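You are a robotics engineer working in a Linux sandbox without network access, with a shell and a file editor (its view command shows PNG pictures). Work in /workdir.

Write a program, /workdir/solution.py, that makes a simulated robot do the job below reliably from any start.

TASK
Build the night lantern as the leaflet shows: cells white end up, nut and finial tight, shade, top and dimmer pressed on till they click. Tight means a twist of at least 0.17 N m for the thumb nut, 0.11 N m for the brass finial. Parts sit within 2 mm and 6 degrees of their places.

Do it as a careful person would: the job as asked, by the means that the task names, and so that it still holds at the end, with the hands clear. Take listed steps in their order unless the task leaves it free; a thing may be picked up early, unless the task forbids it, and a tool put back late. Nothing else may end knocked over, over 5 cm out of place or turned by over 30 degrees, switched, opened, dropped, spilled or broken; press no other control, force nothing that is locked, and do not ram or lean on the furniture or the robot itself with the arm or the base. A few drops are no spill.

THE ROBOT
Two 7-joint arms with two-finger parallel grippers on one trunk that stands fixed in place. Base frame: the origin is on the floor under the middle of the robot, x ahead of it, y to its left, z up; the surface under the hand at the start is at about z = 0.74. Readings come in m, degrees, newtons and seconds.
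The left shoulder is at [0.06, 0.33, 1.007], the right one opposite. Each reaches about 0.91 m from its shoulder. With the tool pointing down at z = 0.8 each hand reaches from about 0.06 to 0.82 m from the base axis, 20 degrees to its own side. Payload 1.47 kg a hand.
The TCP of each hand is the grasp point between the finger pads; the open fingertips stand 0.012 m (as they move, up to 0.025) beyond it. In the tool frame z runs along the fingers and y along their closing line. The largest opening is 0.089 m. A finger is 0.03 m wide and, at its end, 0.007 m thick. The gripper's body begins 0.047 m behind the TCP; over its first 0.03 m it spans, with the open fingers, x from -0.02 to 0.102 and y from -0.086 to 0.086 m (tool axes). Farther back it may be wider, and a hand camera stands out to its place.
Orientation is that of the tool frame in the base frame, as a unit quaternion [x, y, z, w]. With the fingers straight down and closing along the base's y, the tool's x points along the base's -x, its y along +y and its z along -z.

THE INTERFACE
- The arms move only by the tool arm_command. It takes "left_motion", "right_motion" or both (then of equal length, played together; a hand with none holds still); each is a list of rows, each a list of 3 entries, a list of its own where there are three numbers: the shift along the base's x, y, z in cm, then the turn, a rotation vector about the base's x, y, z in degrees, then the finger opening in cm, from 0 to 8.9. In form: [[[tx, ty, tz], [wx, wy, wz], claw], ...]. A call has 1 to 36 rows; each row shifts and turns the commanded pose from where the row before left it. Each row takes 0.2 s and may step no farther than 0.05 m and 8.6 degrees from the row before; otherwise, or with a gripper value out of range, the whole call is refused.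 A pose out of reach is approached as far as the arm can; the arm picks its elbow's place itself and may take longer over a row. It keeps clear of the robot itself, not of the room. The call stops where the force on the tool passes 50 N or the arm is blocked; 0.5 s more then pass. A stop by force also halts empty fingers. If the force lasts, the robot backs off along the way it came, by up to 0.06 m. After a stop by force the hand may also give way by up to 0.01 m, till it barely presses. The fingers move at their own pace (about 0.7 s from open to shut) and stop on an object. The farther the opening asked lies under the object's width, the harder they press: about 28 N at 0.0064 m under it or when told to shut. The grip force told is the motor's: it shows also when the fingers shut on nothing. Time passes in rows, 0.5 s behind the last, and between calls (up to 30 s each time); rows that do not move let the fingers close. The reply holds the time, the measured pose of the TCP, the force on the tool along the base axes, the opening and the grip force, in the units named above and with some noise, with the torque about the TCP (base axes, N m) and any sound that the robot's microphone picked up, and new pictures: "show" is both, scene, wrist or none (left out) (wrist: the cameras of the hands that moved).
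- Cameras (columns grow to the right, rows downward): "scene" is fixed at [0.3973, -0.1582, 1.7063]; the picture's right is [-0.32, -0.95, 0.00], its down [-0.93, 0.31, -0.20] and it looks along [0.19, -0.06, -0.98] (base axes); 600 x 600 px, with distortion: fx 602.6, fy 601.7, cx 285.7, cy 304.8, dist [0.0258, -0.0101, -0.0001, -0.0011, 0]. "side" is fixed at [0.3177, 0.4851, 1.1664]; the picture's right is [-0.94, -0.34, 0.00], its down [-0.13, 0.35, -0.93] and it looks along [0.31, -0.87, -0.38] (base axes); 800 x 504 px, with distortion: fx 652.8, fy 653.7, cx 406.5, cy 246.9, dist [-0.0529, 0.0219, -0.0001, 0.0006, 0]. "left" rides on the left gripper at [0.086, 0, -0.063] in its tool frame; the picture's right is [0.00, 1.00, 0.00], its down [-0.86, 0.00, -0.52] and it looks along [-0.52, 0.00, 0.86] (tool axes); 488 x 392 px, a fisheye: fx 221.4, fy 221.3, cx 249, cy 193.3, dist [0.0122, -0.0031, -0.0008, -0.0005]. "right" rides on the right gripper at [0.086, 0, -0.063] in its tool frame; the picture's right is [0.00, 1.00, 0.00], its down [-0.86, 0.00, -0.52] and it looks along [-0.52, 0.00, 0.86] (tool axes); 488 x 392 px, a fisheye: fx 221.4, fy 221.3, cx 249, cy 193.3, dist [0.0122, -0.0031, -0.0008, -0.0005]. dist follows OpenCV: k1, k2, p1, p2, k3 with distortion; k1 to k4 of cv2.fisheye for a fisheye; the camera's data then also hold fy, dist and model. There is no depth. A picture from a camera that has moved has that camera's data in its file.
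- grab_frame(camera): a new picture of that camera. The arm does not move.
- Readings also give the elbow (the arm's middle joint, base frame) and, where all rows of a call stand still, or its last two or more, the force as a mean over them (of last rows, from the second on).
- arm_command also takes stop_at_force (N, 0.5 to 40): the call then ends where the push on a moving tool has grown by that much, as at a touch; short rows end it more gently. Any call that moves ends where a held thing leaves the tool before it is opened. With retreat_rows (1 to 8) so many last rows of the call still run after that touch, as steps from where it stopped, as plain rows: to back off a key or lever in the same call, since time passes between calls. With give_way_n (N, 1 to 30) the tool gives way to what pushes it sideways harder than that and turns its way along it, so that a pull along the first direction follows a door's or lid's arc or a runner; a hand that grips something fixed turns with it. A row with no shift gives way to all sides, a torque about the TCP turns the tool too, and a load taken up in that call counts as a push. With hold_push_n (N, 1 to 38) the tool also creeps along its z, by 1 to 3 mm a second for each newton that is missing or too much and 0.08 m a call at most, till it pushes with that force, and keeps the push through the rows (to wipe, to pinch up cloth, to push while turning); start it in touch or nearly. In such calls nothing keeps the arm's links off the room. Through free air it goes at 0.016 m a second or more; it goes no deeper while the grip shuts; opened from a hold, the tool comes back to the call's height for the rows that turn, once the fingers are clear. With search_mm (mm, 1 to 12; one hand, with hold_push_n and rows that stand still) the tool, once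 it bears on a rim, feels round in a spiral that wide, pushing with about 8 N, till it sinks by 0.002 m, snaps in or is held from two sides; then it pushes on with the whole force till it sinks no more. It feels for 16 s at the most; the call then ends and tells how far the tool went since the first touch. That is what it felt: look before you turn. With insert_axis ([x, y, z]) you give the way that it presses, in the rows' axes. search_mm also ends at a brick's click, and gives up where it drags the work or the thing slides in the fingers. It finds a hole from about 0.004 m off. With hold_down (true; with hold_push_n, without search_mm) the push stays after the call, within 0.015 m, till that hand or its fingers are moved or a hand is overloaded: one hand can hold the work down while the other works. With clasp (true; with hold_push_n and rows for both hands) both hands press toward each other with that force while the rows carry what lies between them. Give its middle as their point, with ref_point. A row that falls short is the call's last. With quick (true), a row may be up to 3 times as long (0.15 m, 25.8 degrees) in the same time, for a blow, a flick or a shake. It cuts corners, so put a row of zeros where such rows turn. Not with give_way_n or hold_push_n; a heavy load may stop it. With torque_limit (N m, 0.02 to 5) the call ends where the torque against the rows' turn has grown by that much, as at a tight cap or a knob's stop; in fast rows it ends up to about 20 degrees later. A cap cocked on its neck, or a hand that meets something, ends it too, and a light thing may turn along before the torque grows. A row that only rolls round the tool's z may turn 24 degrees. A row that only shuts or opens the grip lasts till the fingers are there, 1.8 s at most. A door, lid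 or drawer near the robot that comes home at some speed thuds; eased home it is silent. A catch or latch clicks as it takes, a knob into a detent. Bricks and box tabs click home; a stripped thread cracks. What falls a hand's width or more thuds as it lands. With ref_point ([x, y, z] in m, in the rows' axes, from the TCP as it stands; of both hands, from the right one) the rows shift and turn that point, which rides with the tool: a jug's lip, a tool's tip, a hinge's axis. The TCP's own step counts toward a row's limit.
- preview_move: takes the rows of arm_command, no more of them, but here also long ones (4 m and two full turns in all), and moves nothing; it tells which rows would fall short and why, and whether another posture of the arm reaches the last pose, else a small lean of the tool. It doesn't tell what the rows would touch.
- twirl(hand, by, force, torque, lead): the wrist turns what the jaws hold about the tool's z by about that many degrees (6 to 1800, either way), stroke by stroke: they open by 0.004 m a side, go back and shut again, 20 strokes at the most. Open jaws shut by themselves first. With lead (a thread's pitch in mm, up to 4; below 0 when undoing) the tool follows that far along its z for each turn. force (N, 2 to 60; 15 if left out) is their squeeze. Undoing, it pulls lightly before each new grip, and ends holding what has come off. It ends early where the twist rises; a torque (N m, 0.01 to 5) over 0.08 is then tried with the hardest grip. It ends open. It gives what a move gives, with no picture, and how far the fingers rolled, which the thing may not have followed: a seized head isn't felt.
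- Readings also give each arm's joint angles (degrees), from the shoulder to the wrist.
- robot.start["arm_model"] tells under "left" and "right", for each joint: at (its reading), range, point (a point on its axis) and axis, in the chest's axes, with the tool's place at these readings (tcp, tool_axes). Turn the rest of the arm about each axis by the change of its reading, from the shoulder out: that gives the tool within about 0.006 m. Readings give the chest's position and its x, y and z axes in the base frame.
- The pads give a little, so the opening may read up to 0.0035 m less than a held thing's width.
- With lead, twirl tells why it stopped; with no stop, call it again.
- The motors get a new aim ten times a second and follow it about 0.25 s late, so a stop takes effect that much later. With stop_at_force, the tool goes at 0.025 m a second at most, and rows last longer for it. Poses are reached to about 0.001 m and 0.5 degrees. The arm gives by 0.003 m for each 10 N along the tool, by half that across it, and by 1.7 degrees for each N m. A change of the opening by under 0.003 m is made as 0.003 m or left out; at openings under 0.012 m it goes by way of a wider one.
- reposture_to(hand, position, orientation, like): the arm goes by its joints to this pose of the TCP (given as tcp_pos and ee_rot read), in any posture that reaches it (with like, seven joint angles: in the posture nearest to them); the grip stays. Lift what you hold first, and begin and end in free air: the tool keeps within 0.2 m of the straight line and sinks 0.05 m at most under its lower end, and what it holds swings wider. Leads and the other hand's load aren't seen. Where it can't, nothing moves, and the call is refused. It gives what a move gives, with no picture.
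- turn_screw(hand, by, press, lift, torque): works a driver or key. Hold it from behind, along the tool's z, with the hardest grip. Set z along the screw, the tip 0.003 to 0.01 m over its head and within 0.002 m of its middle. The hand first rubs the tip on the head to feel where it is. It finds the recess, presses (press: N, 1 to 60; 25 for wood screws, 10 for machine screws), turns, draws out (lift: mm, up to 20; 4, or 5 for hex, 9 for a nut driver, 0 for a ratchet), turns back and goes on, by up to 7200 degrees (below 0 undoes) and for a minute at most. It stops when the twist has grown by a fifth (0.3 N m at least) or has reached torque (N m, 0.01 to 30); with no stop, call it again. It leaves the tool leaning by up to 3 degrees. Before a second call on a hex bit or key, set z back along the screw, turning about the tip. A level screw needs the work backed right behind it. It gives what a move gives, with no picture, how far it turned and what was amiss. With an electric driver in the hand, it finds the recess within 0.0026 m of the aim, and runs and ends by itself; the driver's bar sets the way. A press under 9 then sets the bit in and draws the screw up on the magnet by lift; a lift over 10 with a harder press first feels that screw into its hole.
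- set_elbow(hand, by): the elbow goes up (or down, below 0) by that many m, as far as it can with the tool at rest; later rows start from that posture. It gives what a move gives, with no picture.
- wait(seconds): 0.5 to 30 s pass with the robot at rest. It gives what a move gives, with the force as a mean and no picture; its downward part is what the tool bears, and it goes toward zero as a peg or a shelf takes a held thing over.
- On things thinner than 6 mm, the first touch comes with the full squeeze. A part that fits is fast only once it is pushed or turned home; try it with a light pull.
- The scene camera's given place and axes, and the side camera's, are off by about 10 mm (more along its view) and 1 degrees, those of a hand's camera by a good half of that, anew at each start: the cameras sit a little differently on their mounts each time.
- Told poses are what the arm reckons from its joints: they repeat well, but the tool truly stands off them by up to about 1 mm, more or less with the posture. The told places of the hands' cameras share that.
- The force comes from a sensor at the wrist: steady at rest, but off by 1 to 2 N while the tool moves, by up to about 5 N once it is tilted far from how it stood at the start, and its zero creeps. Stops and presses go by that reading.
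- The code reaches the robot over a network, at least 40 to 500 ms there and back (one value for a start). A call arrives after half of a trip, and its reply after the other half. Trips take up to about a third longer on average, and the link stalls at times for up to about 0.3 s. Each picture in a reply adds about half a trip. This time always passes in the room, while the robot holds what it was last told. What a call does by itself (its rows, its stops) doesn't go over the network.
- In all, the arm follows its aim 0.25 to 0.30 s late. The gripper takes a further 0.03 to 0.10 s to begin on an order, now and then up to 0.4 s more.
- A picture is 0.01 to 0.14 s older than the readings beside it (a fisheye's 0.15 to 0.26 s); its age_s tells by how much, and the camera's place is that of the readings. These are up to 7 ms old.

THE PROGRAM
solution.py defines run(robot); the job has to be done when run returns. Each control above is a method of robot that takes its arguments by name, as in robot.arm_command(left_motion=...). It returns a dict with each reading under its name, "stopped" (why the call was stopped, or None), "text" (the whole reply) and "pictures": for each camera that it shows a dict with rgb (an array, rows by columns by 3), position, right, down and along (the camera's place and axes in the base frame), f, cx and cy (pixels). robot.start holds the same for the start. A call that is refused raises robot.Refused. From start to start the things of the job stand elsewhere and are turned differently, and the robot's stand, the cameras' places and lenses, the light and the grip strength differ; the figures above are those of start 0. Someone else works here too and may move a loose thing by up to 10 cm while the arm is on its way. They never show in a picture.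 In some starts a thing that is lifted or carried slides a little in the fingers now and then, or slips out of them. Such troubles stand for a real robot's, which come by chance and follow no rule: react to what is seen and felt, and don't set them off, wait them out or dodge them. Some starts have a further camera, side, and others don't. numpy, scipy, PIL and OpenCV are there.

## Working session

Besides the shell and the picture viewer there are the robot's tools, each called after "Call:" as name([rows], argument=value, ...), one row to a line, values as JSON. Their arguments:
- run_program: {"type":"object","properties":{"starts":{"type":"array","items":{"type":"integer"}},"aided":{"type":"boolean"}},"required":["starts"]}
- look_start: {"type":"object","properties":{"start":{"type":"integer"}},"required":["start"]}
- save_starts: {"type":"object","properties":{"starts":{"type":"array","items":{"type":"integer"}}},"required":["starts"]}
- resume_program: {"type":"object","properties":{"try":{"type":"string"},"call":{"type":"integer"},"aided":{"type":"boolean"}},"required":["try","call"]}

Start 0 reads:
time_s: 0.0
left_tcp_pos: [0.4621, 0.0283, 1.0985]
left_ee_rot: [0.0, 1.0, 0.0, 0.001]
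left_contact_force: [0.0, 0.0, 0.0]
left_moment: [0.0, 0.0, 0.0]
left_gripper_width: 0.0888
left_grasp_force: 0.0
left_joint angles: [26.4, 5.3, 11.2, 89.2, -1.0, 85.6, -142.3]
left_elbow: [0.1262, 0.2861, 1.2941]
right_tcp_pos: [0.3878, -0.3491, 1.1128]
right_ee_rot: [-0.002, 1.0, 0.0, 0.0]
right_contact_force: [0.0, 0.0, 0.0]
right_moment: [0.0, 0.0, 0.0]
right_gripper_width: 0.0888
right_grasp_force: 0.0
right_joint angles: [-64.7, -41.6, 38.9, 117.9, 24.7, 96.1, 149.1]
right_elbow: [0.0202, -0.1679, 1.2529]
chest position: [-0.0001, 0.0001, 1.0068]
chest axes: [[1.0, 0.0, 0.0], [0.0, 1.0, 0.0], [0.0, 0.0, 1.0]]
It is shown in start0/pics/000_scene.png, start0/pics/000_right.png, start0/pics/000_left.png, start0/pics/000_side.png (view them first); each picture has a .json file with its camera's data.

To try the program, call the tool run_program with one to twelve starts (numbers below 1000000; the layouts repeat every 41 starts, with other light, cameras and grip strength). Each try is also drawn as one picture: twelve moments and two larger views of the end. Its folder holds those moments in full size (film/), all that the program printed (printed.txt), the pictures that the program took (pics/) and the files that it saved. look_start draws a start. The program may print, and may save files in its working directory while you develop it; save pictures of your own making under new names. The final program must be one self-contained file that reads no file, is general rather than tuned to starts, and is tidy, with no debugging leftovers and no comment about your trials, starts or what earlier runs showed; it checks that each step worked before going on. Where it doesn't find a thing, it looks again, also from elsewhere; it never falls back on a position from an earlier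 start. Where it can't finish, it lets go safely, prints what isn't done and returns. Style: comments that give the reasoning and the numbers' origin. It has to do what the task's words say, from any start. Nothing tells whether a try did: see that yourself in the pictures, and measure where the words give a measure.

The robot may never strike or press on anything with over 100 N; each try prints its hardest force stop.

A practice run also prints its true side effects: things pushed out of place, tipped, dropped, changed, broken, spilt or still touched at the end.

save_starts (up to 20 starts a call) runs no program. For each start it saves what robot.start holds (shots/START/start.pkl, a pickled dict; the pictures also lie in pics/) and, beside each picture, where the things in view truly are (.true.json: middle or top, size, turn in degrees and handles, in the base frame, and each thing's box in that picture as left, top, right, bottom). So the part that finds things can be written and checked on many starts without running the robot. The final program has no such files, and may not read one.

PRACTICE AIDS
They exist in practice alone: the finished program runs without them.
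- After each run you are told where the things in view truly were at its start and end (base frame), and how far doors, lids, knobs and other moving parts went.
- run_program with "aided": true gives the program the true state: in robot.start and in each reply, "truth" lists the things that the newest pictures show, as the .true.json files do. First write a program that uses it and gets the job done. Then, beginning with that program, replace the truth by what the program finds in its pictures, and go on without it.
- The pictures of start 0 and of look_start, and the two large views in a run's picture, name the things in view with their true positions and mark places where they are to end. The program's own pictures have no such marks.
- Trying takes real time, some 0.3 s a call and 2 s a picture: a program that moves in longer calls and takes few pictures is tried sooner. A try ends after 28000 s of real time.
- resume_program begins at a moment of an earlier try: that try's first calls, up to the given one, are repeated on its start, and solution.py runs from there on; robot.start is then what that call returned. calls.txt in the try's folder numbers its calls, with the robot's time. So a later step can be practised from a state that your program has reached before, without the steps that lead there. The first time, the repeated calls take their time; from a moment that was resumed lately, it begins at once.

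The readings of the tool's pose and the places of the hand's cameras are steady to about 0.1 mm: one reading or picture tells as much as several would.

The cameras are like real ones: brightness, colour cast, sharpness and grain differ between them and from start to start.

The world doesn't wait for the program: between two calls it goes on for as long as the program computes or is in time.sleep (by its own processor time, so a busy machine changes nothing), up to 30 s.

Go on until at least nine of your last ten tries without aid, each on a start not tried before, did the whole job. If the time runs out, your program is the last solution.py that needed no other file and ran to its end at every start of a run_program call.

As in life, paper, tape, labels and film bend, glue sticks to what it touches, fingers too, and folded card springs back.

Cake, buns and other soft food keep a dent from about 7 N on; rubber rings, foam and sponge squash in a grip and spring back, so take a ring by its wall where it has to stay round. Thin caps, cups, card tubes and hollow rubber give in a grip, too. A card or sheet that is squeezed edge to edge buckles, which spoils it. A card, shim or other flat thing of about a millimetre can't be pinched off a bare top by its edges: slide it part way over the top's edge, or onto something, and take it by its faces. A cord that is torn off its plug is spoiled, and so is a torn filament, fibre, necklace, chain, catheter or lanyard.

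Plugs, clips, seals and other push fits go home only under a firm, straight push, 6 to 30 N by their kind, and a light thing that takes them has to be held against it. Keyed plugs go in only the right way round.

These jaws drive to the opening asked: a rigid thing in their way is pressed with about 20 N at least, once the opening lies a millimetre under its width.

```bash
cd /workdir; ls -laR . | head -50; cat start0/pics/*.json; nproc; free -g; python3 -V
```

```text
.:
total 16
drwxr-xr-x  4 agent agent 4096 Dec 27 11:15 .
drwxr-xr-x 22 root  root  4096 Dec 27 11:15 ..
drwxr-xr-x  2 agent agent 4096 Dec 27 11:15 pics
drwxr-xr-x  3 agent agent 4096 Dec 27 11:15 start0

./pics:
total 8
drwxr-xr-x 2 agent agent 4096 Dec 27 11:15 .
drwxr-xr-x 4 agent agent 4096 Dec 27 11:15 ..

./start0:
total 12
drwxr-xr-x 3 agent agent 4096 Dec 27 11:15 .
drwxr-xr-x 4 agent agent 4096 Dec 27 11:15 ..
drwxr-xr-x 2 agent agent 4096 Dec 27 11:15 pics

./start0/pics:
total 1680
drwxr-xr-x 2 agent agent   4096 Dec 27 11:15 .
drwxr-xr-x 3 agent agent   4096 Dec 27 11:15 ..
-rw-r--r-- 1 agent agent    272 Jan  1  1970 000_left.json
-rw-r--r-- 1 agent agent 294719 Jan  1  1970 000_left.png
-rw-r--r-- 1 agent agent    275 Jan  1  1970 000_right.json
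-rw-r--r-- 1 agent agent 289798 Jan  1  1970 000_right.png
-rw-r--r-- 1 agent agent    279 Jan  1  1970 000_scene.json
-rw-r--r-- 1 agent agent 512790 Jan  1  1970 000_scene.png
-rw-r--r-- 1 agent agent    277 Jan  1  1970 000_side.json
-rw-r--r-- 1 agent agent 590828 Jan  1  1970 000_side.png
{"position": [0.3768, 0.0289, 1.1623], "right": [-0.0008, 1.0, -0.001], "down": [0.8548, 0.0011, 0.519], "along": [0.519, -0.0004, -0.8548], "f": 221.4, "cx": 249.0, "cy": 193.3, "fy": 221.3, "dist": [0.0122, -0.0031, -0.0008, -0.0005], "model": "fisheye", "age_s": 0.166}{"position": [0.3012, -0.3492, 1.1761], "right": [-0.0039, 1.0, -0.0007], "down": [0.8556, 0.0036, 0.5176], "along": [0.5176, 0.0015, -0.8556], "f": 221.4, "cx": 249.0, "cy": 193.3, "fy": 221.3, "dist": [0.0122, -0.0031, -0.0008, -0.0005], "model": "fisheye", "age_s": 0.168}{"position": [0.3973, -0.1582, 1.7063], "right": [-0.3212, -0.947, 0.0], "down": [-0.9278, 0.3147, -0.2003], "along": [0.1897, -0.0643, -0.9797], "f": 602.6, "cx": 285.7, "cy": 304.8, "fy": 601.7, "dist": [0.0258, -0.0101, -0.0001, -0.0011, 0], "model": "radial", "age_s": 0.074}{"position": [0.3177, 0.4851, 1.1664], "right": [-0.9405, -0.3397, 0.0], "down": [-0.1275, 0.353, -0.9269], "along": [0.3149, -0.8718, -0.3754], "f": 652.8, "cx": 406.5, "cy": 246.9, "fy": 653.7, "dist": [-0.0529, 0.0219, -0.0001, 0.0006, 0], "model": "radial", "age_s": 0.107}2
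               total        used        free      shared  buff/cache   available
Mem:               3           0           3           0           0           3
Swap:              0           0           0
Python 3.13.15
```

View /workdir/start0/pics/000_scene.png

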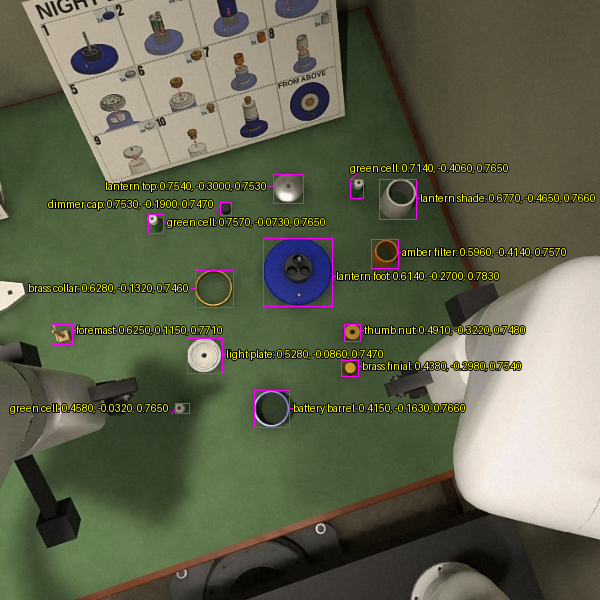

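View /workdir/start0/pics/000_side.png

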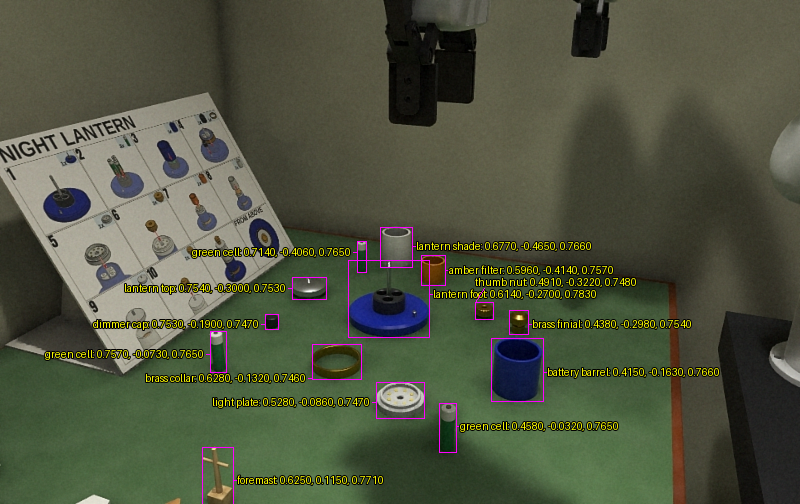

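View /workdir/start0/pics/000_left.png

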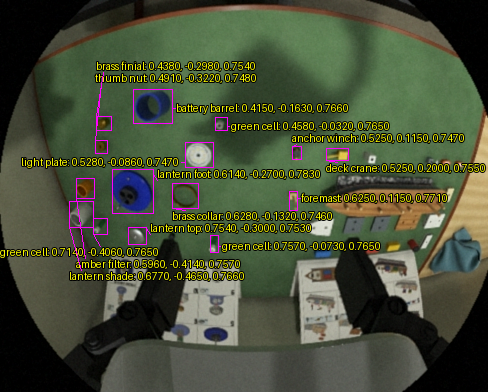

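View /workdir/start0/pics/000_right.png

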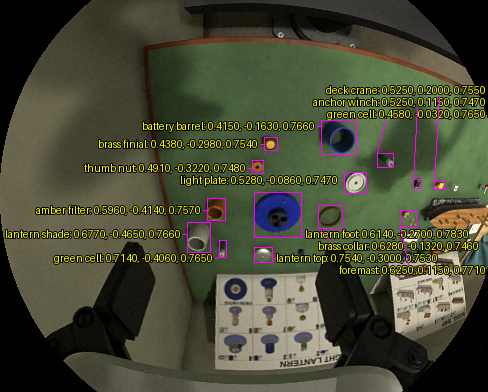

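Call:
save_starts(starts=[0,1,2,3,4,5,6,7,8,9,10,11,12,13,14,15,16,17,18,19])

```text
shots/0: start.pkl, pics/000_scene.true.json, pics/000_right.true.json, pics/000_left.true.json, pics/000_side.true.json
shots/1: start.pkl, pics/000_scene.true.json, pics/000_right.true.json, pics/000_left.true.json, pics/000_side.true.json
shots/2: start.pkl, pics/000_scene.true.json, pics/000_right.true.json, pics/000_left.true.json, pics/000_side.true.json
shots/3: start.pkl, pics/000_scene.true.json, pics/000_right.true.json, pics/000_left.true.json, pics/000_side.true.json
shots/4: start.pkl, pics/000_scene.true.json, pics/000_right.true.json, pics/000_left.true.json, pics/000_side.true.json
shots/5: start.pkl, pics/000_scene.true.json, pics/000_right.true.json, pics/000_left.true.json, pics/000_side.true.json
shots/6: start.pkl, pics/000_scene.true.json, pics/000_right.true.json, pics/000_left.true.json, pics/000_side.true.json
shots/7: start.pkl, pics/000_scene.true.json, pics/000_right.true.json, pics/000_left.true.json, pics/000_side.true.json
shots/8: start.pkl, pics/000_scene.true.json, pics/000_right.true.json, pics/000_left.true.json, pics/000_side.true.json
shots/9: start.pkl, pics/000_scene.true.json, pics/000_right.true.json, pics/000_left.true.json, pics/000_side.true.json
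shots/10: start.pkl, pics/000_scene.true.json, pics/000_right.true.json, pics/000_left.true.json, pics/000_side.true.json
shots/11: start.pkl, pics/000_scene.true.json, pics/000_right.true.json, pics/000_left.true.json, pics/000_side.true.json
shots/12: start.pkl, pics/000_scene.true.json, pics/000_right.true.json, pics/000_left.true.json, pics/000_side.true.json
shots/13: start.pkl, pics/000_scene.true.json, pics/000_right.true.json, pics/000_left.true.json, pics/000_side.true.json
shots/14: start.pkl, pics/000_scene.true.json, pics/000_right.true.json, pics/000_left.true.json, pics/000_side.true.json
shots/15: start.pkl, pics/000_scene.true.json, pics/000_right.true.json, pics/000_left.true.json, pics/000_side.true.json
shots/16: start.pkl, pics/000_scene.true.json, pics/000_right.true.json, pics/000_left.true.json, pics/000_side.true.json
shots/17: start.pkl, pics/000_scene.true.json, pics/000_right.true.json, pics/000_left.true.json, pics/000_side.true.json
shots/18: start.pkl, pics/000_scene.true.json, pics/000_right.true.json, pics/000_left.true.json, pics/000_side.true.json
shots/19: start.pkl, pics/000_scene.true.json, pics/000_right.true.json, pics/000_left.true.json, pics/000_side.true.json
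```

```bash
cd /workdir; ls shots/0 shots/0/pics; python3 -c "
import json
for c in ['scene','right']:
    d=json.load(open(f'shots/0/pics/000_{c}.true.json'))
    print(type(d))
    if isinstance(d,dict):
        for k,v in d.items(): print(k, v if not isinstance(v,list) else ''); 
        for k,v in d.items():
            if isinstance(v,list):
                for x in v: print(x)
    else:
        for x in d: print(x)
"; python3 -c "
import pickle,numpy as np
d=pickle.load(open('shots/0/start.pkl','rb'))
for k,v in d.items():
    if k=='pictures':
        for c,p in v.items(): print(c,{a:(b.shape if a=='rgb' else b) for a,b in p.items()})
    else: print(k,v)
"; pip list 2>/dev/null
```

```text
shots/0:
pics
start.pkl

shots/0/pics:
000_left.json
000_left.png
000_left.true.json
000_right.json
000_right.png
000_right.true.json
000_scene.json
000_scene.png
000_scene.true.json
000_side.json
000_side.png
000_side.true.json
<class 'dict'>
time_s 0.0
things 
{'name': 'lantern foot', 'centre': [0.614, -0.27, 0.783], 'size': [0.112, 0.112, 0.087], 'yaw': -105.0, 'tilt': 0, 'foot_top_z': [0.74, 0.827], 'box': [263, 238, 332, 306]}
{'name': 'green cell', 'centre': [0.458, -0.032, 0.765], 'size': [0.014, 0.014, 0.05], 'yaw': 168.0, 'tilt': 0, 'foot_top_z': [0.74, 0.79], 'box': [175, 403, 189, 413]}
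{'name': 'green cell', 'centre': [0.757, -0.073, 0.765], 'size': [0.014, 0.014, 0.05], 'yaw': 27.0, 'tilt': 0, 'foot_top_z': [0.74, 0.79], 'box': [148, 214, 163, 233]}
{'name': 'green cell', 'centre': [0.714, -0.406, 0.765], 'size': [0.014, 0.014, 0.05], 'yaw': 47.0, 'tilt': 0, 'foot_top_z': [0.74, 0.79], 'box': [350, 179, 363, 198]}
{'name': 'battery barrel', 'centre': [0.415, -0.163, 0.766], 'size': [0.054, 0.054, 0.052], 'yaw': 163.0, 'tilt': 0, 'foot_top_z': [0.74, 0.792], 'box': [254, 390, 289, 427]}
{'name': 'brass collar', 'centre': [0.628, -0.132, 0.746], 'size': [0.06, 0.06, 0.012], 'yaw': 92.0, 'tilt': 0, 'foot_top_z': [0.74, 0.752], 'box': [195, 270, 233, 307]}
{'name': 'light plate', 'centre': [0.528, -0.086, 0.747], 'size': [0.054, 0.054, 0.014], 'yaw': 132.0, 'tilt': 0, 'foot_top_z': [0.74, 0.754], 'box': [187, 338, 222, 373]}
{'name': 'amber filter', 'centre': [0.596, -0.414, 0.757], 'size': [0.038, 0.038, 0.034], 'yaw': -159.0, 'tilt': 0, 'foot_top_z': [0.74, 0.774], 'box': [371, 239, 398, 268]}
{'name': 'thumb nut', 'centre': [0.491, -0.322, 0.748], 'size': [0.025, 0.025, 0.016], 'yaw': 175.0, 'tilt': 0, 'foot_top_z': [0.74, 0.756], 'box': [344, 324, 360, 341]}
{'name': 'lantern shade', 'centre': [0.677, -0.465, 0.766], 'size': [0.054, 0.054, 0.052], 'yaw': 4.0, 'tilt': 0, 'foot_top_z': [0.74, 0.792], 'box': [379, 179, 416, 219]}
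{'name': 'lantern top', 'centre': [0.754, -0.3, 0.753], 'size': [0.05, 0.05, 0.026], 'yaw': 81.0, 'tilt': 0, 'foot_top_z': [0.74, 0.766], 'box': [273, 174, 303, 203]}
{'name': 'brass finial', 'centre': [0.438, -0.298, 0.754], 'size': [0.025, 0.025, 0.028], 'yaw': 63.0, 'tilt': 0, 'foot_top_z': [0.74, 0.768], 'box': [341, 360, 358, 376]}
{'name': 'dimmer cap', 'centre': [0.753, -0.19, 0.747], 'size': [0.017, 0.017, 0.015], 'yaw': -52.0, 'tilt': 0, 'foot_top_z': [0.74, 0.755], 'box': [220, 202, 231, 215]}
{'name': 'anchor winch', 'centre': [0.525, 0.115, 0.747], 'size': [0.014, 0.026, 0.014], 'yaw': -90.0, 'tilt': 0, 'foot_top_z': [0.74, 0.754]}
{'name': 'foremast', 'centre': [0.625, 0.115, 0.771], 'size': [0.016, 0.026, 0.062], 'yaw': -90.0, 'tilt': 0, 'foot_top_z': [0.74, 0.802], 'box': [51, 324, 72, 344]}
{'name': 'deck crane', 'centre': [0.525, 0.2, 0.755], 'size': [0.051, 0.018, 0.03], 'yaw': -90.0, 'tilt': 0, 'foot_top_z': [0.74, 0.77]}
<class 'dict'>
time_s 0.0
things 
{'name': 'lantern foot', 'centre': [0.614, -0.27, 0.783], 'size': [0.112, 0.112, 0.087], 'yaw': -105.0, 'tilt': 0, 'foot_top_z': [0.74, 0.827], 'box': [254, 192, 301, 237]}
{'name': 'green cell', 'centre': [0.458, -0.032, 0.765], 'size': [0.014, 0.014, 0.05], 'yaw': 168.0, 'tilt': 0, 'foot_top_z': [0.74, 0.79], 'box': [377, 153, 393, 167]}
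{'name': 'green cell', 'centre': [0.757, -0.073, 0.765], 'size': [0.014, 0.014, 0.05], 'yaw': 27.0, 'tilt': 0, 'foot_top_z': [0.74, 0.79]}
{'name': 'green cell', 'centre': [0.714, -0.406, 0.765], 'size': [0.014, 0.014, 0.05], 'yaw': 47.0, 'tilt': 0, 'foot_top_z': [0.74, 0.79], 'box': [219, 240, 226, 257]}
{'name': 'battery barrel', 'centre': [0.415, -0.163, 0.766], 'size': [0.054, 0.054, 0.052], 'yaw': 163.0, 'tilt': 0, 'foot_top_z': [0.74, 0.792], 'box': [321, 120, 356, 154]}
{'name': 'brass collar', 'centre': [0.628, -0.132, 0.746], 'size': [0.06, 0.06, 0.012], 'yaw': 92.0, 'tilt': 0, 'foot_top_z': [0.74, 0.752], 'box': [318, 205, 342, 228]}
{'name': 'light plate', 'centre': [0.528, -0.086, 0.747], 'size': [0.054, 0.054, 0.014], 'yaw': 132.0, 'tilt': 0, 'foot_top_z': [0.74, 0.754], 'box': [344, 172, 366, 193]}
{'name': 'amber filter', 'centre': [0.596, -0.414, 0.757], 'size': [0.038, 0.038, 0.034], 'yaw': -159.0, 'tilt': 0, 'foot_top_z': [0.74, 0.774], 'box': [207, 198, 225, 220]}
{'name': 'thumb nut', 'centre': [0.491, -0.322, 0.748], 'size': [0.025, 0.025, 0.016], 'yaw': 175.0, 'tilt': 0, 'foot_top_z': [0.74, 0.756], 'box': [252, 160, 263, 173]}
{'name': 'lantern shade', 'centre': [0.677, -0.465, 0.766], 'size': [0.054, 0.054, 0.052], 'yaw': 4.0, 'tilt': 0, 'foot_top_z': [0.74, 0.792], 'box': [187, 222, 210, 252]}
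{'name': 'lantern top', 'centre': [0.754, -0.3, 0.753], 'size': [0.05, 0.05, 0.026], 'yaw': 81.0, 'tilt': 0, 'foot_top_z': [0.74, 0.766], 'box': [254, 247, 272, 262]}
{'name': 'brass finial', 'centre': [0.438, -0.298, 0.754], 'size': [0.025, 0.025, 0.028], 'yaw': 63.0, 'tilt': 0, 'foot_top_z': [0.74, 0.768], 'box': [264, 137, 277, 150]}
{'name': 'dimmer cap', 'centre': [0.753, -0.19, 0.747], 'size': [0.017, 0.017, 0.015], 'yaw': -52.0, 'tilt': 0, 'foot_top_z': [0.74, 0.755]}
{'name': 'anchor winch', 'centre': [0.525, 0.115, 0.747], 'size': [0.014, 0.026, 0.014], 'yaw': -90.0, 'tilt': 0, 'foot_top_z': [0.74, 0.754], 'box': [413, 179, 421, 188]}
{'name': 'foremast', 'centre': [0.625, 0.115, 0.771], 'size': [0.016, 0.026, 0.062], 'yaw': -90.0, 'tilt': 0, 'foot_top_z': [0.74, 0.802], 'box': [400, 210, 416, 227]}
{'name': 'deck crane', 'centre': [0.525, 0.2, 0.755], 'size': [0.051, 0.018, 0.03], 'yaw': -90.0, 'tilt': 0, 'foot_top_z': [0.74, 0.77], 'box': [434, 181, 444, 189]}
stopped None
text time_s: 0.0
left_tcp_pos: [0.4621, 0.0283, 1.0985]
left_ee_rot: [0.0, 1.0, 0.0, 0.001]
left_contact_force: [0.0, 0.0, 0.0]
left_moment: [0.0, 0.0, 0.0]
left_gripper_width: 0.0888
left_grasp_force: 0.0
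left_joint angles: [26.4, 5.3, 11.2, 89.2, -1.0, 85.6, -142.3]
left_elbow: [0.1262, 0.2861, 1.2941]
right_tcp_pos: [0.3878, -0.3491, 1.1128]
right_ee_rot: [-0.002, 1.0, 0.0, 0.0]
right_contact_force: [0.0, 0.0, 0.0]
right_moment: [0.0, 0.0, 0.0]
right_gripper_width: 0.0888
right_grasp_force: 0.0
right_joint angles: [-64.7, -41.6, 38.9, 117.9, 24.7, 96.1, 149.1]
right_elbow: [0.0202, -0.1679, 1.2529]
chest position: [-0.0001, 0.0001, 1.0068]
chest axes: [[1.0, 0.0, 0.0], [0.0, 1.0, 0.0], [0.0, 0.0, 1.0]]
time_s 0.0
left_tcp_pos [0.4621, 0.0283, 1.0985]
left_ee_rot [0.0, 1.0, 0.0, 0.001]
left_contact_force [0.0, 0.0, 0.0]
left_moment [0.0, 0.0, 0.0]
left_gripper_width 0.0888
left_grasp_force 0.0
left_joint angles [26.4, 5.3, 11.2, 89.2, -1.0, 85.6, -142.3]
left_elbow [0.1262, 0.2861, 1.2941]
right_tcp_pos [0.3878, -0.3491, 1.1128]
right_ee_rot [-0.002, 1.0, 0.0, 0.0]
right_contact_force [0.0, 0.0, 0.0]
right_moment [0.0, 0.0, 0.0]
right_gripper_width 0.0888
right_grasp_force 0.0
right_joint angles [-64.7, -41.6, 38.9, 117.9, 24.7, 96.1, 149.1]
right_elbow [0.0202, -0.1679, 1.2529]
chest position [-0.0001, 0.0001, 1.0068]
chest axes [[1.0, 0.0, 0.0], [0.0, 1.0, 0.0], [0.0, 0.0, 1.0]]
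scene {'position': array([ 0.3973, -0.1582,  1.7063]), 'right': array([-0.3212, -0.947 ,  0.    ]), 'down': array([-0.9278,  0.3147, -0.2003]), 'along': array([ 0.1897, -0.0643, -0.9797]), 'f': 602.6, 'cx': 285.7, 'cy': 304.8, 'fy': 601.7, 'dist': array([ 0.0258, -0.0101, -0.0001, -0.0011,  0.    ]), 'model': 'radial', 'age_s': 0.074, 'rgb': (600, 600, 3)}
right {'position': array([ 0.3012, -0.3492,  1.1761]), 'right': array([-3.9e-03,  1.0e+00, -7.0e-04]), 'down': array([0.8556, 0.0036, 0.5176]), 'along': array([ 0.5176,  0.0015, -0.8556]), 'f': 221.4, 'cx': 249.0, 'cy': 193.3, 'fy': 221.3, 'dist': array([ 0.0122, -0.0031, -0.0008, -0.0005]), 'model': 'fisheye', 'age_s': 0.168, 'rgb': (392, 488, 3)}
left {'position': array([0.3768, 0.0289, 1.1623]), 'right': array([-8.e-04,  1.e+00, -1.e-03]), 'down': array([0.8548, 0.0011, 0.519 ]), 'along': array([ 5.190e-01, -4.000e-04, -8.548e-01]), 'f': 221.4, 'cx': 249.0, 'cy': 193.3, 'fy': 221.3, 'dist': array([ 0.0122, -0.0031, -0.0008, -0.0005]), 'model': 'fisheye', 'age_s': 0.166, 'rgb': (392, 488, 3)}
side {'position': array([0.3177, 0.4851, 1.1664]), 'right': array([-0.9405, -0.3397,  0.    ]), 'down': array([-0.1275,  0.353 , -0.9269]), 'along': array([ 0.3149, -0.8718, -0.3754]), 'f': 652.8, 'cx': 406.5, 'cy': 246.9, 'fy': 653.7, 'dist': array([-0.0529,  0.0219, -0.0001,  0.0006,  0.    ]), 'model': 'radial', 'age_s': 0.107, 'rgb': (504, 800, 3)}
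arm_model {'left': {'at': [26.37, 5.27, 11.25, 89.17, -1.04, 85.57, -142.34], 'range': [[-175.0, 175.0], [-116.0, 118.0], [-175.0, 175.0], [-3.0, 181.0], [-175.0, 175.0], [-95.0, 178.0], [-175.0, 175.0]], 'point': [[0.06, 0.33, 0.0], [0.06, 0.33, 0.0], [0.0841, 0.318, 0.2918], [0.1255, 0.2861, 0.287], [0.4014, 0.075, 0.3384], [0.4014, 0.075, 0.3384], [0.4617, 0.0285, 0.2415]], 'axis': [[0.0, 0.0, -1.0], [0.4441, 0.896, 0.0], [-0.0823, 0.0408, -0.9958], [0.6096, 0.7925, -0.0179], [-0.7895, 0.609, 0.0756], [0.6108, 0.7918, 0.0001], [-0.0013, 0.0009, 1.0]], 'slides': [False, False, False, False, False, False, False], 'tcp': [0.4619, 0.0284, 0.0917], 'tool_axes': [[-1.0, -0.0003, -0.0013], [-0.0003, 1.0, -0.0009], [0.0013, -0.0009, -1.0]]}, 'right': {'at': [-64.7, -41.58, 38.92, 117.88, 24.74, 96.15, 149.06], 'range': [[-175.0, 175.0], [-116.0, 118.0], [-175.0, 175.0], [-3.0, 181.0], [-175.0, 175.0], [-95.0, 178.0], [-175.0, 175.0]], 'point': [[0.06, -0.33, 0.0], [0.06, -0.33, 0.0], [-0.0231, -0.1542, 0.2192], [0.0198, -0.1677, 0.2463], [0.3226, -0.31, 0.3528], [0.3226, -0.31, 0.3528], [0.3879, -0.349, 0.2557]], 'axis': [[0.0, 0.0, 1.0], [0.9041, 0.4274, 0.0], [-0.2837, 0.6, 0.748], [0.5025, 0.7574, -0.4169], [0.8546, -0.5083, 0.1067], [0.5113, 0.8594, -0.0009], [-0.0008, -0.0006, -1.0]], 'slides': [False, False, False, False, False, False, False], 'tcp': [0.3877, -0.349, 0.1059], 'tool_axes': [[-1.0, -0.0033, 0.0008], [-0.0033, 1.0, -0.0006], [-0.0008, -0.0006, -1.0]]}}
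```

Call:
save_starts(starts=[20,21,22,23,24,25,26,27,28,29])

```text
shots/20: start.pkl, pics/000_scene.true.json, pics/000_right.true.json, pics/000_left.true.json, pics/000_side.true.json
shots/21: start.pkl, pics/000_scene.true.json, pics/000_right.true.json, pics/000_left.true.json, pics/000_side.true.json
shots/22: start.pkl, pics/000_scene.true.json, pics/000_right.true.json, pics/000_left.true.json, pics/000_side.true.json
shots/23: start.pkl, pics/000_scene.true.json, pics/000_right.true.json, pics/000_left.true.json, pics/000_side.true.json
shots/24: start.pkl, pics/000_scene.true.json, pics/000_right.true.json, pics/000_left.true.json, pics/000_side.true.json
shots/25: start.pkl, pics/000_scene.true.json, pics/000_right.true.json, pics/000_left.true.json, pics/000_side.true.json
shots/26: start.pkl, pics/000_scene.true.json, pics/000_right.true.json, pics/000_left.true.json, pics/000_side.true.json
shots/27: start.pkl, pics/000_scene.true.json, pics/000_right.true.json, pics/000_left.true.json, pics/000_side.true.json
shots/28: start.pkl, pics/000_scene.true.json, pics/000_right.true.json, pics/000_left.true.json, pics/000_side.true.json
shots/29: start.pkl, pics/000_scene.true.json, pics/000_right.true.json, pics/000_left.true.json, pics/000_side.true.json
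```

```bash
cd /workdir; python3 -c "
import importlib
for m in ['numpy','scipy','PIL','cv2','sklearn','torch','matplotlib','mujoco','skimage','numba']:
    try: print(m, importlib.import_module(m).__version__)
    except Exception as e: print(m,'no')
"
mkdir -p dev view; cat > dev/sheet.py <<'E'
import sys,cv2,numpy as np
def sheet(files,out,cols,scale=1.0,crop=None,labels=None):
    ims=[]
    for i,f in enumerate(files):
        im=cv2.imread(f) if isinstance(f,str) else f
        if crop: im=im[crop[1]:crop[3],crop[0]:crop[2]]
        im=cv2.resize(im,None,fx=scale,fy=scale,interpolation=cv2.INTER_AREA if scale<1 else cv2.INTER_CUBIC)
        if labels: cv2.putText(im,str(labels[i]),(3,14),cv2.FONT_HERSHEY_SIMPLEX,0.5,(0,255,255),1)
        ims.append(im)
    h=max(i.shape[0] for i in ims);w=max(i.shape[1] for i in ims)
    rows=(len(ims)+cols-1)//cols
    S=np.zeros((rows*h,cols*w,3),np.uint8)
    for k,im in enumerate(ims):
        S[k//cols*h:k//cols*h+im.shape[0],k%cols*w:k%cols*w+im.shape[1]]=im
    cv2.imwrite(out,S)
E
python3 -c "
import sys;sys.path.insert(0,'dev')
from sheet import *
sheet([f'shots/{i}/pics/000_scene.png' for i in range(12)],'view/s1.png',4,0.75,labels=list(range(12)))
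sheet(['shots/0/pics/000_side.png'],'view/s2.png',1,4,crop=(0,80,310,380))
"
python3 -c "
import json,pickle
for s in range(30):
    T={}
    import glob
    seen=[]
    for f in glob.glob(f'shots/{s}/pics/*.true.json'):
        for t in json.load(open(f))['things']:
            k=(t['name'],tuple(t['centre']))
            if k not in seen: seen.append(k);T[k]=t
    d=pickle.load(open(f'shots/{s}/start.pkl','rb'))
    print(s,list(d['pictures']),d['left_tcp_pos'],d['right_tcp_pos'],d['chest position'])
    print('   ',' '.join(f\"{k[0].split()[-1]}({t['centre'][0]:.2f},{t['centre'][1]:.2f}{',T%d'%t['tilt'] if t['tilt'] else ''})\" for k,t in T.items()), [t['foot_top_z'][0] for t in T.values()][0])
"
```

```text
numpy 2.3.5
scipy 1.16.1
PIL 12.3.0
cv2 4.12.0
sklearn no
torch no
matplotlib no
mujoco 3.10.0
skimage no
numba no
0 ['scene', 'right', 'left', 'side'] [0.4621, 0.0283, 1.0985] [0.3878, -0.3491, 1.1128] [-0.0001, 0.0001, 1.0068]
    foot(0.61,-0.27) cell(0.46,-0.03) cell(0.76,-0.07) cell(0.71,-0.41) barrel(0.41,-0.16) collar(0.63,-0.13) plate(0.53,-0.09) filter(0.60,-0.41) nut(0.49,-0.32) shade(0.68,-0.47) top(0.75,-0.30) finial(0.44,-0.30) cap(0.75,-0.19) winch(0.53,0.12) foremast(0.62,0.12) crane(0.53,0.20) 0.74
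1 ['scene', 'right', 'left', 'side'] [0.4589, 0.062, 1.0157] [0.3833, -0.4106, 1.1129] [0.0, 0.0, 1.0071]
    foot(0.57,-0.22) cell(0.57,0.08) cell(0.46,-0.09) cell(0.45,-0.26) barrel(0.69,0.00) collar(0.73,0.12) plate(0.74,-0.10) filter(0.55,-0.05) nut(0.67,-0.25) shade(0.58,-0.36) top(0.74,-0.39) finial(0.42,-0.17) cap(0.75,-0.23) winch(0.53,0.17) foremast(0.62,0.17) crane(0.53,0.25) 0.74
2 ['scene', 'right', 'left', 'side'] [0.4629, 0.0104, 1.0403] [0.4553, -0.4534, 1.0373] [-0.0002, 0.0, 1.0069]
    foot(0.68,-0.23) cell(0.68,-0.08) cell(0.59,-0.14) cell(0.65,-0.33) barrel(0.74,-0.10) collar(0.79,0.06) plate(0.50,-0.06) filter(0.50,-0.17) nut(0.58,-0.31) shade(0.80,-0.21) top(0.72,-0.45) finial(0.65,-0.45) cap(0.54,-0.23) winch(0.57,0.12) foremast(0.68,0.12) crane(0.57,0.20) 0.74
3 ['scene', 'right', 'left', 'side'] [0.4618, -0.0217, 1.0225] [0.4079, -0.4049, 1.1124] [0.0, 0.0, 1.0068]
    foot(0.52,-0.31) cell(0.63,0.04) cell(0.40,-0.03) cell(0.50,-0.15) barrel(0.45,0.09) collar(0.66,0.10) plate(0.60,-0.13) filter(0.73,-0.08) nut(0.38,-0.21) shade(0.71,-0.18) top(0.72,-0.39) finial(0.61,-0.35) cap(0.70,-0.31) winch(0.47,0.17) foremast(0.57,0.17) crane(0.47,0.25) 0.74
4 ['scene', 'right', 'left', 'side'] [0.4628, -0.0001, 1.0535] [0.3046, -0.4126, 1.1076] [0.0001, -0.0001, 1.007]
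    foot(0.60,-0.28) cell(0.50,-0.17) cell(0.35,-0.22) cell(0.43,-0.35) barrel(0.74,-0.22) collar(0.74,-0.03) plate(0.62,-0.04) filter(0.62,-0.18) nut(0.46,-0.47) shade(0.43,-0.20) top(0.50,-0.34) finial(0.60,-0.43) cap(0.66,-0.51) winch(0.47,0.07) foremast(0.57,0.07) crane(0.47,0.15) 0.74
5 ['scene', 'right', 'left', 'side'] [0.4632, 0.0148, 1.0677] [0.4517, -0.3539, 1.096] [-0.0, 0.0001, 1.007]
    foot(0.57,-0.16) cell(0.56,-0.04) cell(0.44,-0.14) cell(0.48,-0.03) barrel(0.38,-0.00) collar(0.65,0.06) plate(0.72,-0.07) filter(0.63,-0.28) nut(0.36,-0.34) shade(0.49,-0.32) top(0.61,-0.40) finial(0.70,-0.26) cap(0.56,-0.32) winch(0.47,0.17) foremast(0.57,0.17) crane(0.47,0.25) 0.74
6 ['scene', 'right', 'left', 'side'] [0.3865, -0.0614, 1.1019] [0.3174, -0.4079, 1.1007] [0.0, -0.0001, 1.0071]
    foot(0.62,-0.48) cell(0.64,-0.11) cell(0.48,-0.14) cell(0.57,-0.24) barrel(0.61,0.03) collar(0.64,-0.27) plate(0.73,-0.09) filter(0.48,-0.07) nut(0.35,-0.29) shade(0.55,-0.17) top(0.37,-0.34) finial(0.50,-0.28) cap(0.55,-0.36) winch(0.47,0.12) foremast(0.57,0.12) 0.74
7 ['scene', 'right', 'left', 'side'] [0.4629, 0.015, 1.0337] [0.3502, -0.4295, 1.1131] [-0.0001, -0.0003, 1.0071]
    foot(0.53,-0.18) cell(0.38,-0.11) cell(0.69,-0.07) cell(0.58,-0.42) barrel(0.63,-0.02) collar(0.51,0.05) plate(0.66,-0.25) filter(0.57,-0.35) nut(0.66,-0.36) shade(0.76,-0.14) top(0.66,-0.48) finial(0.52,-0.33) cap(0.45,-0.48) winch(0.53,0.12) foremast(0.62,0.12) crane(0.53,0.20) 0.74
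8 ['scene', 'right', 'left', 'side'] [0.462, 0.0326, 1.0036] [0.4523, -0.4535, 1.0143] [0.0, 0.0001, 1.0068]
    foot(0.46,-0.16) cell(0.57,-0.02) cell(0.61,-0.05) cell(0.67,-0.21) barrel(0.75,-0.20) collar(0.81,0.01) plate(0.83,-0.21) filter(0.50,-0.32) nut(0.60,-0.22) shade(0.65,-0.29) top(0.70,-0.47) finial(0.43,-0.30) cap(0.64,-0.41) winch(0.57,0.12) crane(0.57,0.20) foremast(0.68,0.12) 0.74
9 ['scene', 'right', 'left', 'side'] [0.4627, -0.001, 1.0434] [0.3875, -0.4295, 1.1115] [0.0001, 0.0, 1.007]
    foot(0.57,-0.21) cell(0.36,-0.04) cell(0.47,-0.07) cell(0.62,-0.30) barrel(0.56,-0.04) collar(0.37,-0.13) plate(0.47,0.05) filter(0.67,-0.28) nut(0.46,-0.28) shade(0.60,-0.41) top(0.49,-0.49) finial(0.56,-0.34) cap(0.47,-0.21) winch(0.47,0.12) foremast(0.57,0.12) crane(0.47,0.20) 0.74
10 ['scene', 'right', 'left', 'side'] [0.4617, 0.0288, 1.0446] [0.4386, -0.3049, 1.0029] [0.0001, 0.0001, 1.007]
    foot(0.57,-0.14) cell(0.62,0.02) cell(0.57,-0.03) cell(0.49,-0.20) barrel(0.37,0.02) collar(0.69,-0.10) plate(0.70,0.10) filter(0.43,-0.19) nut(0.49,-0.27) shade(0.66,-0.27) top(0.60,-0.41) finial(0.43,-0.25) cap(0.57,-0.25) winch(0.47,0.17) foremast(0.57,0.17) crane(0.47,0.25) 0.74
11 ['scene', 'right', 'left', 'side'] [0.5065, 0.0975, 1.0163] [0.4426, -0.2992, 1.0235] [0.0002, 0.0001, 1.007]
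    foot(0.60,-0.11) cell(0.41,-0.06) cell(0.48,-0.07) cell(0.51,-0.12) barrel(0.41,0.06) collar(0.60,0.02) plate(0.73,-0.19) filter(0.43,-0.22) nut(0.42,-0.11) shade(0.66,-0.30) top(0.46,-0.35) finial(0.54,-0.43) cap(0.59,-0.20) foremast(0.57,0.17) winch(0.47,0.17) crane(0.47,0.25) 0.74
12 ['scene', 'right', 'left', 'side'] [0.3889, -0.0436, 1.0967] [0.3562, -0.3981, 1.0889] [0.0, 0.0001, 1.0071]
    foot(0.54,-0.26) cell(0.60,0.02) cell(0.59,-0.09) cell(0.43,-0.13) barrel(0.65,-0.06) collar(0.68,0.07) plate(0.73,-0.21) filter(0.71,-0.40) nut(0.65,-0.21) shade(0.40,-0.35) top(0.46,-0.42) finial(0.53,-0.07) cap(0.66,-0.44) winch(0.47,0.12) foremast(0.57,0.12) crane(0.47,0.20) 0.74
13 ['scene', 'right', 'left', 'side'] [0.4933, 0.0225, 1.0978] [0.3942, -0.3719, 1.0523] [-0.0001, -0.0001, 1.0069]
    foot(0.61,-0.15) cell(0.66,-0.04) cell(0.50,-0.00) cell(0.51,-0.15) barrel(0.48,-0.09) collar(0.67,0.08) plate(0.57,-0.01) filter(0.63,-0.34) nut(0.71,-0.19) shade(0.47,-0.32) top(0.62,-0.27) finial(0.45,-0.21) cap(0.57,-0.43) winch(0.47,0.17) foremast(0.57,0.17) crane(0.47,0.25) 0.74
14 ['scene', 'right', 'left', 'side'] [0.4625, -0.0071, 1.0676] [0.374, -0.3228, 1.1035] [0.0001, 0.0, 1.0072]
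    foot(0.67,-0.30) cell(0.76,0.05) cell(0.65,-0.10) cell(0.48,-0.26) barrel(0.51,0.02) collar(0.68,0.03) plate(0.41,0.03) filter(0.54,-0.05) nut(0.56,-0.22) shade(0.44,-0.12) top(0.52,-0.33) finial(0.37,-0.31) cap(0.53,-0.11) winch(0.47,0.17) foremast(0.57,0.17) crane(0.47,0.25) 0.74
15 ['scene', 'right', 'left', 'side'] [0.4577, 0.0674, 1.0385] [0.4423, -0.3796, 1.0875] [0.0001, -0.0, 1.0071]
    foot(0.53,-0.21) cell(0.60,-0.03) cell(0.53,-0.08) cell(0.64,-0.19) barrel(0.69,0.05) collar(0.45,0.04) plate(0.70,-0.06) filter(0.75,-0.23) nut(0.76,-0.35) shade(0.67,-0.41) top(0.45,-0.34) finial(0.58,-0.35) cap(0.77,-0.07) winch(0.53,0.12) crane(0.53,0.20) foremast(0.62,0.12) 0.74
16 ['scene', 'right', 'left', 'side'] [0.5302, 0.0383, 1.0292] [0.3569, -0.3761, 1.0305] [0.0001, -0.0002, 1.007]
    foot(0.46,-0.24) cell(0.37,0.01) cell(0.41,-0.14) cell(0.46,-0.11) barrel(0.66,-0.08) collar(0.35,0.09) plate(0.55,0.02) filter(0.70,-0.16) nut(0.58,-0.19) shade(0.34,-0.34) top(0.56,-0.09) finial(0.68,-0.33) cap(0.64,-0.25) foremast(0.57,0.17) winch(0.47,0.17) crane(0.47,0.25) 0.74
17 ['scene', 'right', 'left', 'side'] [0.3896, -0.0421, 1.0476] [0.3599, -0.382, 1.113] [0.0003, -0.0, 1.0071]
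    foot(0.43,-0.19) cell(0.61,-0.07) cell(0.50,-0.06) cell(0.55,-0.52) barrel(0.58,-0.28) collar(0.76,-0.10) plate(0.61,-0.44) filter(0.49,-0.31) nut(0.55,-0.36) shade(0.76,-0.45) top(0.44,-0.48) finial(0.50,-0.41) cap(0.66,-0.27) winch(0.53,0.12) foremast(0.62,0.12) crane(0.53,0.20) 0.74
18 ['scene', 'right', 'left', 'side'] [0.4594, 0.0596, 0.9825] [0.3729, -0.2743, 1.086] [0.0001, 0.0001, 1.007]
    foot(0.58,-0.16) cell(0.35,-0.10) cell(0.47,-0.14) cell(0.37,-0.15) barrel(0.48,0.06) collar(0.43,-0.08) plate(0.71,-0.16) filter(0.42,-0.21) nut(0.38,-0.27) shade(0.62,-0.42) top(0.53,-0.31) finial(0.64,-0.26) cap(0.56,0.04) winch(0.47,0.17) foremast(0.57,0.17) crane(0.47,0.25) 0.74
19 ['scene', 'right', 'left', 'side'] [0.5089, 0.0896, 1.0468] [0.4369, -0.3074, 1.0426] [0.0002, -0.0001, 1.0069]
    foot(0.55,-0.14) cell(0.44,-0.05) cell(0.53,0.00) cell(0.66,-0.22) barrel(0.38,-0.03) collar(0.61,0.01) plate(0.68,0.11) filter(0.57,-0.41) nut(0.64,-0.27) shade(0.70,-0.36) top(0.42,-0.41) finial(0.40,-0.24) cap(0.50,-0.34) foremast(0.57,0.17) winch(0.47,0.17) crane(0.47,0.25) 0.74
20 ['scene', 'right', 'left', 'side'] [0.4591, 0.056, 1.0324] [0.364, -0.3909, 1.0837] [0.0, 0.0, 1.0071]
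    foot(0.38,-0.26) cell(0.47,0.07) cell(0.49,-0.08) cell(0.71,-0.22) barrel(0.62,-0.07) collar(0.76,-0.02) plate(0.64,-0.22) filter(0.54,-0.14) nut(0.47,-0.31) shade(0.76,-0.12) top(0.62,-0.35) finial(0.71,-0.30) cap(0.60,-0.14) winch(0.53,0.17) foremast(0.62,0.17) crane(0.53,0.25) 0.74
21 ['scene', 'right', 'left', 'side'] [0.4555, 0.0821, 1.0441] [0.3682, -0.3589, 1.1118] [0.0, -0.0002, 1.0068]
    foot(0.67,-0.16) cell(0.60,0.07) cell(0.66,0.03) cell(0.63,-0.26) barrel(0.80,-0.15) collar(0.75,0.07) plate(0.47,0.04) filter(0.58,-0.04) nut(0.57,-0.29) shade(0.67,-0.35) top(0.74,-0.27) finial(0.60,-0.42) cap(0.55,-0.22) winch(0.57,0.17) crane(0.57,0.25) foremast(0.68,0.17) 0.74
22 ['scene', 'right', 'left', 'side'] [0.3903, -0.0292, 1.048] [0.2867, -0.4057, 1.1113] [0.0001, -0.0001, 1.0069]
    foot(0.52,-0.28) cell(0.41,-0.19) cell(0.37,-0.10) cell(0.66,-0.26) barrel(0.46,-0.05) collar(0.69,-0.03) plate(0.67,-0.16) filter(0.47,-0.16) nut(0.67,-0.50) shade(0.56,-0.47) top(0.71,-0.35) finial(0.49,-0.41) cap(0.42,-0.46) winch(0.47,0.07) foremast(0.57,0.07) crane(0.47,0.15) 0.74
23 ['scene', 'right', 'left', 'side'] [0.4601, -0.0461, 1.0093] [0.2759, -0.3709, 1.0421] [-0.0, -0.0, 1.007]
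    foot(0.51,-0.28) cell(0.40,-0.05) cell(0.46,-0.16) cell(0.41,-0.26) barrel(0.52,-0.06) collar(0.66,-0.05) plate(0.71,-0.32) filter(0.66,-0.20) nut(0.48,-0.38) shade(0.64,-0.48) top(0.54,-0.45) finial(0.62,-0.34) cap(0.60,-0.12) winch(0.47,0.12) foremast(0.57,0.12) crane(0.47,0.20) 0.74
24 ['scene', 'right', 'left', 'side'] [0.4627, -0.0084, 1.0426] [0.3793, -0.3757, 1.0978] [0.0, -0.0001, 1.0071]
    foot(0.64,-0.18) cell(0.62,-0.04) cell(0.60,0.04) cell(0.50,-0.17) barrel(0.46,-0.08) collar(0.69,-0.04) plate(0.37,-0.07) filter(0.80,-0.24) nut(0.75,-0.15) shade(0.68,-0.32) top(0.47,-0.27) finial(0.61,-0.32) cap(0.78,-0.35) winch(0.53,0.17) foremast(0.62,0.17) crane(0.53,0.25) 0.74
25 ['scene', 'right', 'left', 'side'] [0.3893, 0.0435, 1.1019] [0.4757, -0.4294, 1.0305] [0.0002, -0.0, 1.007]
    foot(0.75,-0.30) cell(0.40,-0.17) cell(0.54,-0.01) cell(0.59,-0.15) barrel(0.63,0.03) collar(0.62,-0.23) plate(0.44,-0.10) filter(0.49,-0.46) nut(0.61,-0.38) shade(0.64,-0.46) top(0.51,-0.34) finial(0.60,-0.32) cap(0.52,-0.08) winch(0.53,0.12) crane(0.53,0.20) foremast(0.62,0.12) 0.74
26 ['scene', 'right', 'left', 'side'] [0.4609, 0.0399, 0.9835] [0.3714, -0.2759, 1.09] [-0.0002, -0.0, 1.0069]
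    foot(0.58,-0.13) cell(0.55,0.12) cell(0.53,0.00) cell(0.44,-0.23) barrel(0.62,0.02) collar(0.45,0.02) plate(0.71,0.12) filter(0.72,-0.18) nut(0.48,-0.13) shade(0.66,-0.24) top(0.58,-0.33) finial(0.38,-0.18) cap(0.52,-0.34) winch(0.47,0.17) foremast(0.57,0.17) crane(0.47,0.25) 0.74
27 ['scene', 'right', 'left', 'side'] [0.3906, -0.033, 1.0735] [0.3446, -0.31, 1.1105] [0.0001, -0.0001, 1.007]
    foot(0.59,-0.10) cell(0.73,0.12) cell(0.61,0.00) cell(0.57,-0.31) barrel(0.43,-0.06) collar(0.74,-0.05) plate(0.51,-0.23) filter(0.35,-0.06) nut(0.62,-0.31) shade(0.71,-0.28) top(0.35,-0.28) finial(0.36,-0.17) cap(0.45,-0.44) winch(0.47,0.17) foremast(0.57,0.17) crane(0.47,0.25) 0.74
28 ['scene', 'right', 'left', 'side'] [0.3827, 0.0829, 1.094] [0.3793, -0.2653, 1.0635] [0.0001, 0.0001, 1.007]
    foot(0.62,-0.10) cell(0.38,-0.05) cell(0.46,0.02) cell(0.36,-0.17) barrel(0.45,-0.23) collar(0.71,0.12) plate(0.68,0.02) filter(0.58,0.05) nut(0.60,-0.26) shade(0.72,-0.31) top(0.44,-0.31) finial(0.73,-0.23) cap(0.52,0.02) winch(0.47,0.17) foremast(0.57,0.17) crane(0.47,0.25) 0.74
29 ['scene', 'right', 'left', 'side'] [0.3907, 0.0362, 1.0596] [0.4189, -0.3751, 1.0949] [0.0, -0.0, 1.007]
    foot(0.68,-0.34) cell(0.54,0.13) cell(0.52,-0.07) cell(0.64,-0.20) barrel(0.39,0.00) collar(0.64,0.15) plate(0.61,-0.14) filter(0.61,-0.05) nut(0.41,-0.40) shade(0.40,-0.15) top(0.48,-0.36) finial(0.55,-0.21) cap(0.69,0.04) winch(0.47,0.17) foremast(0.57,0.17) crane(0.47,0.25) 0.74
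```

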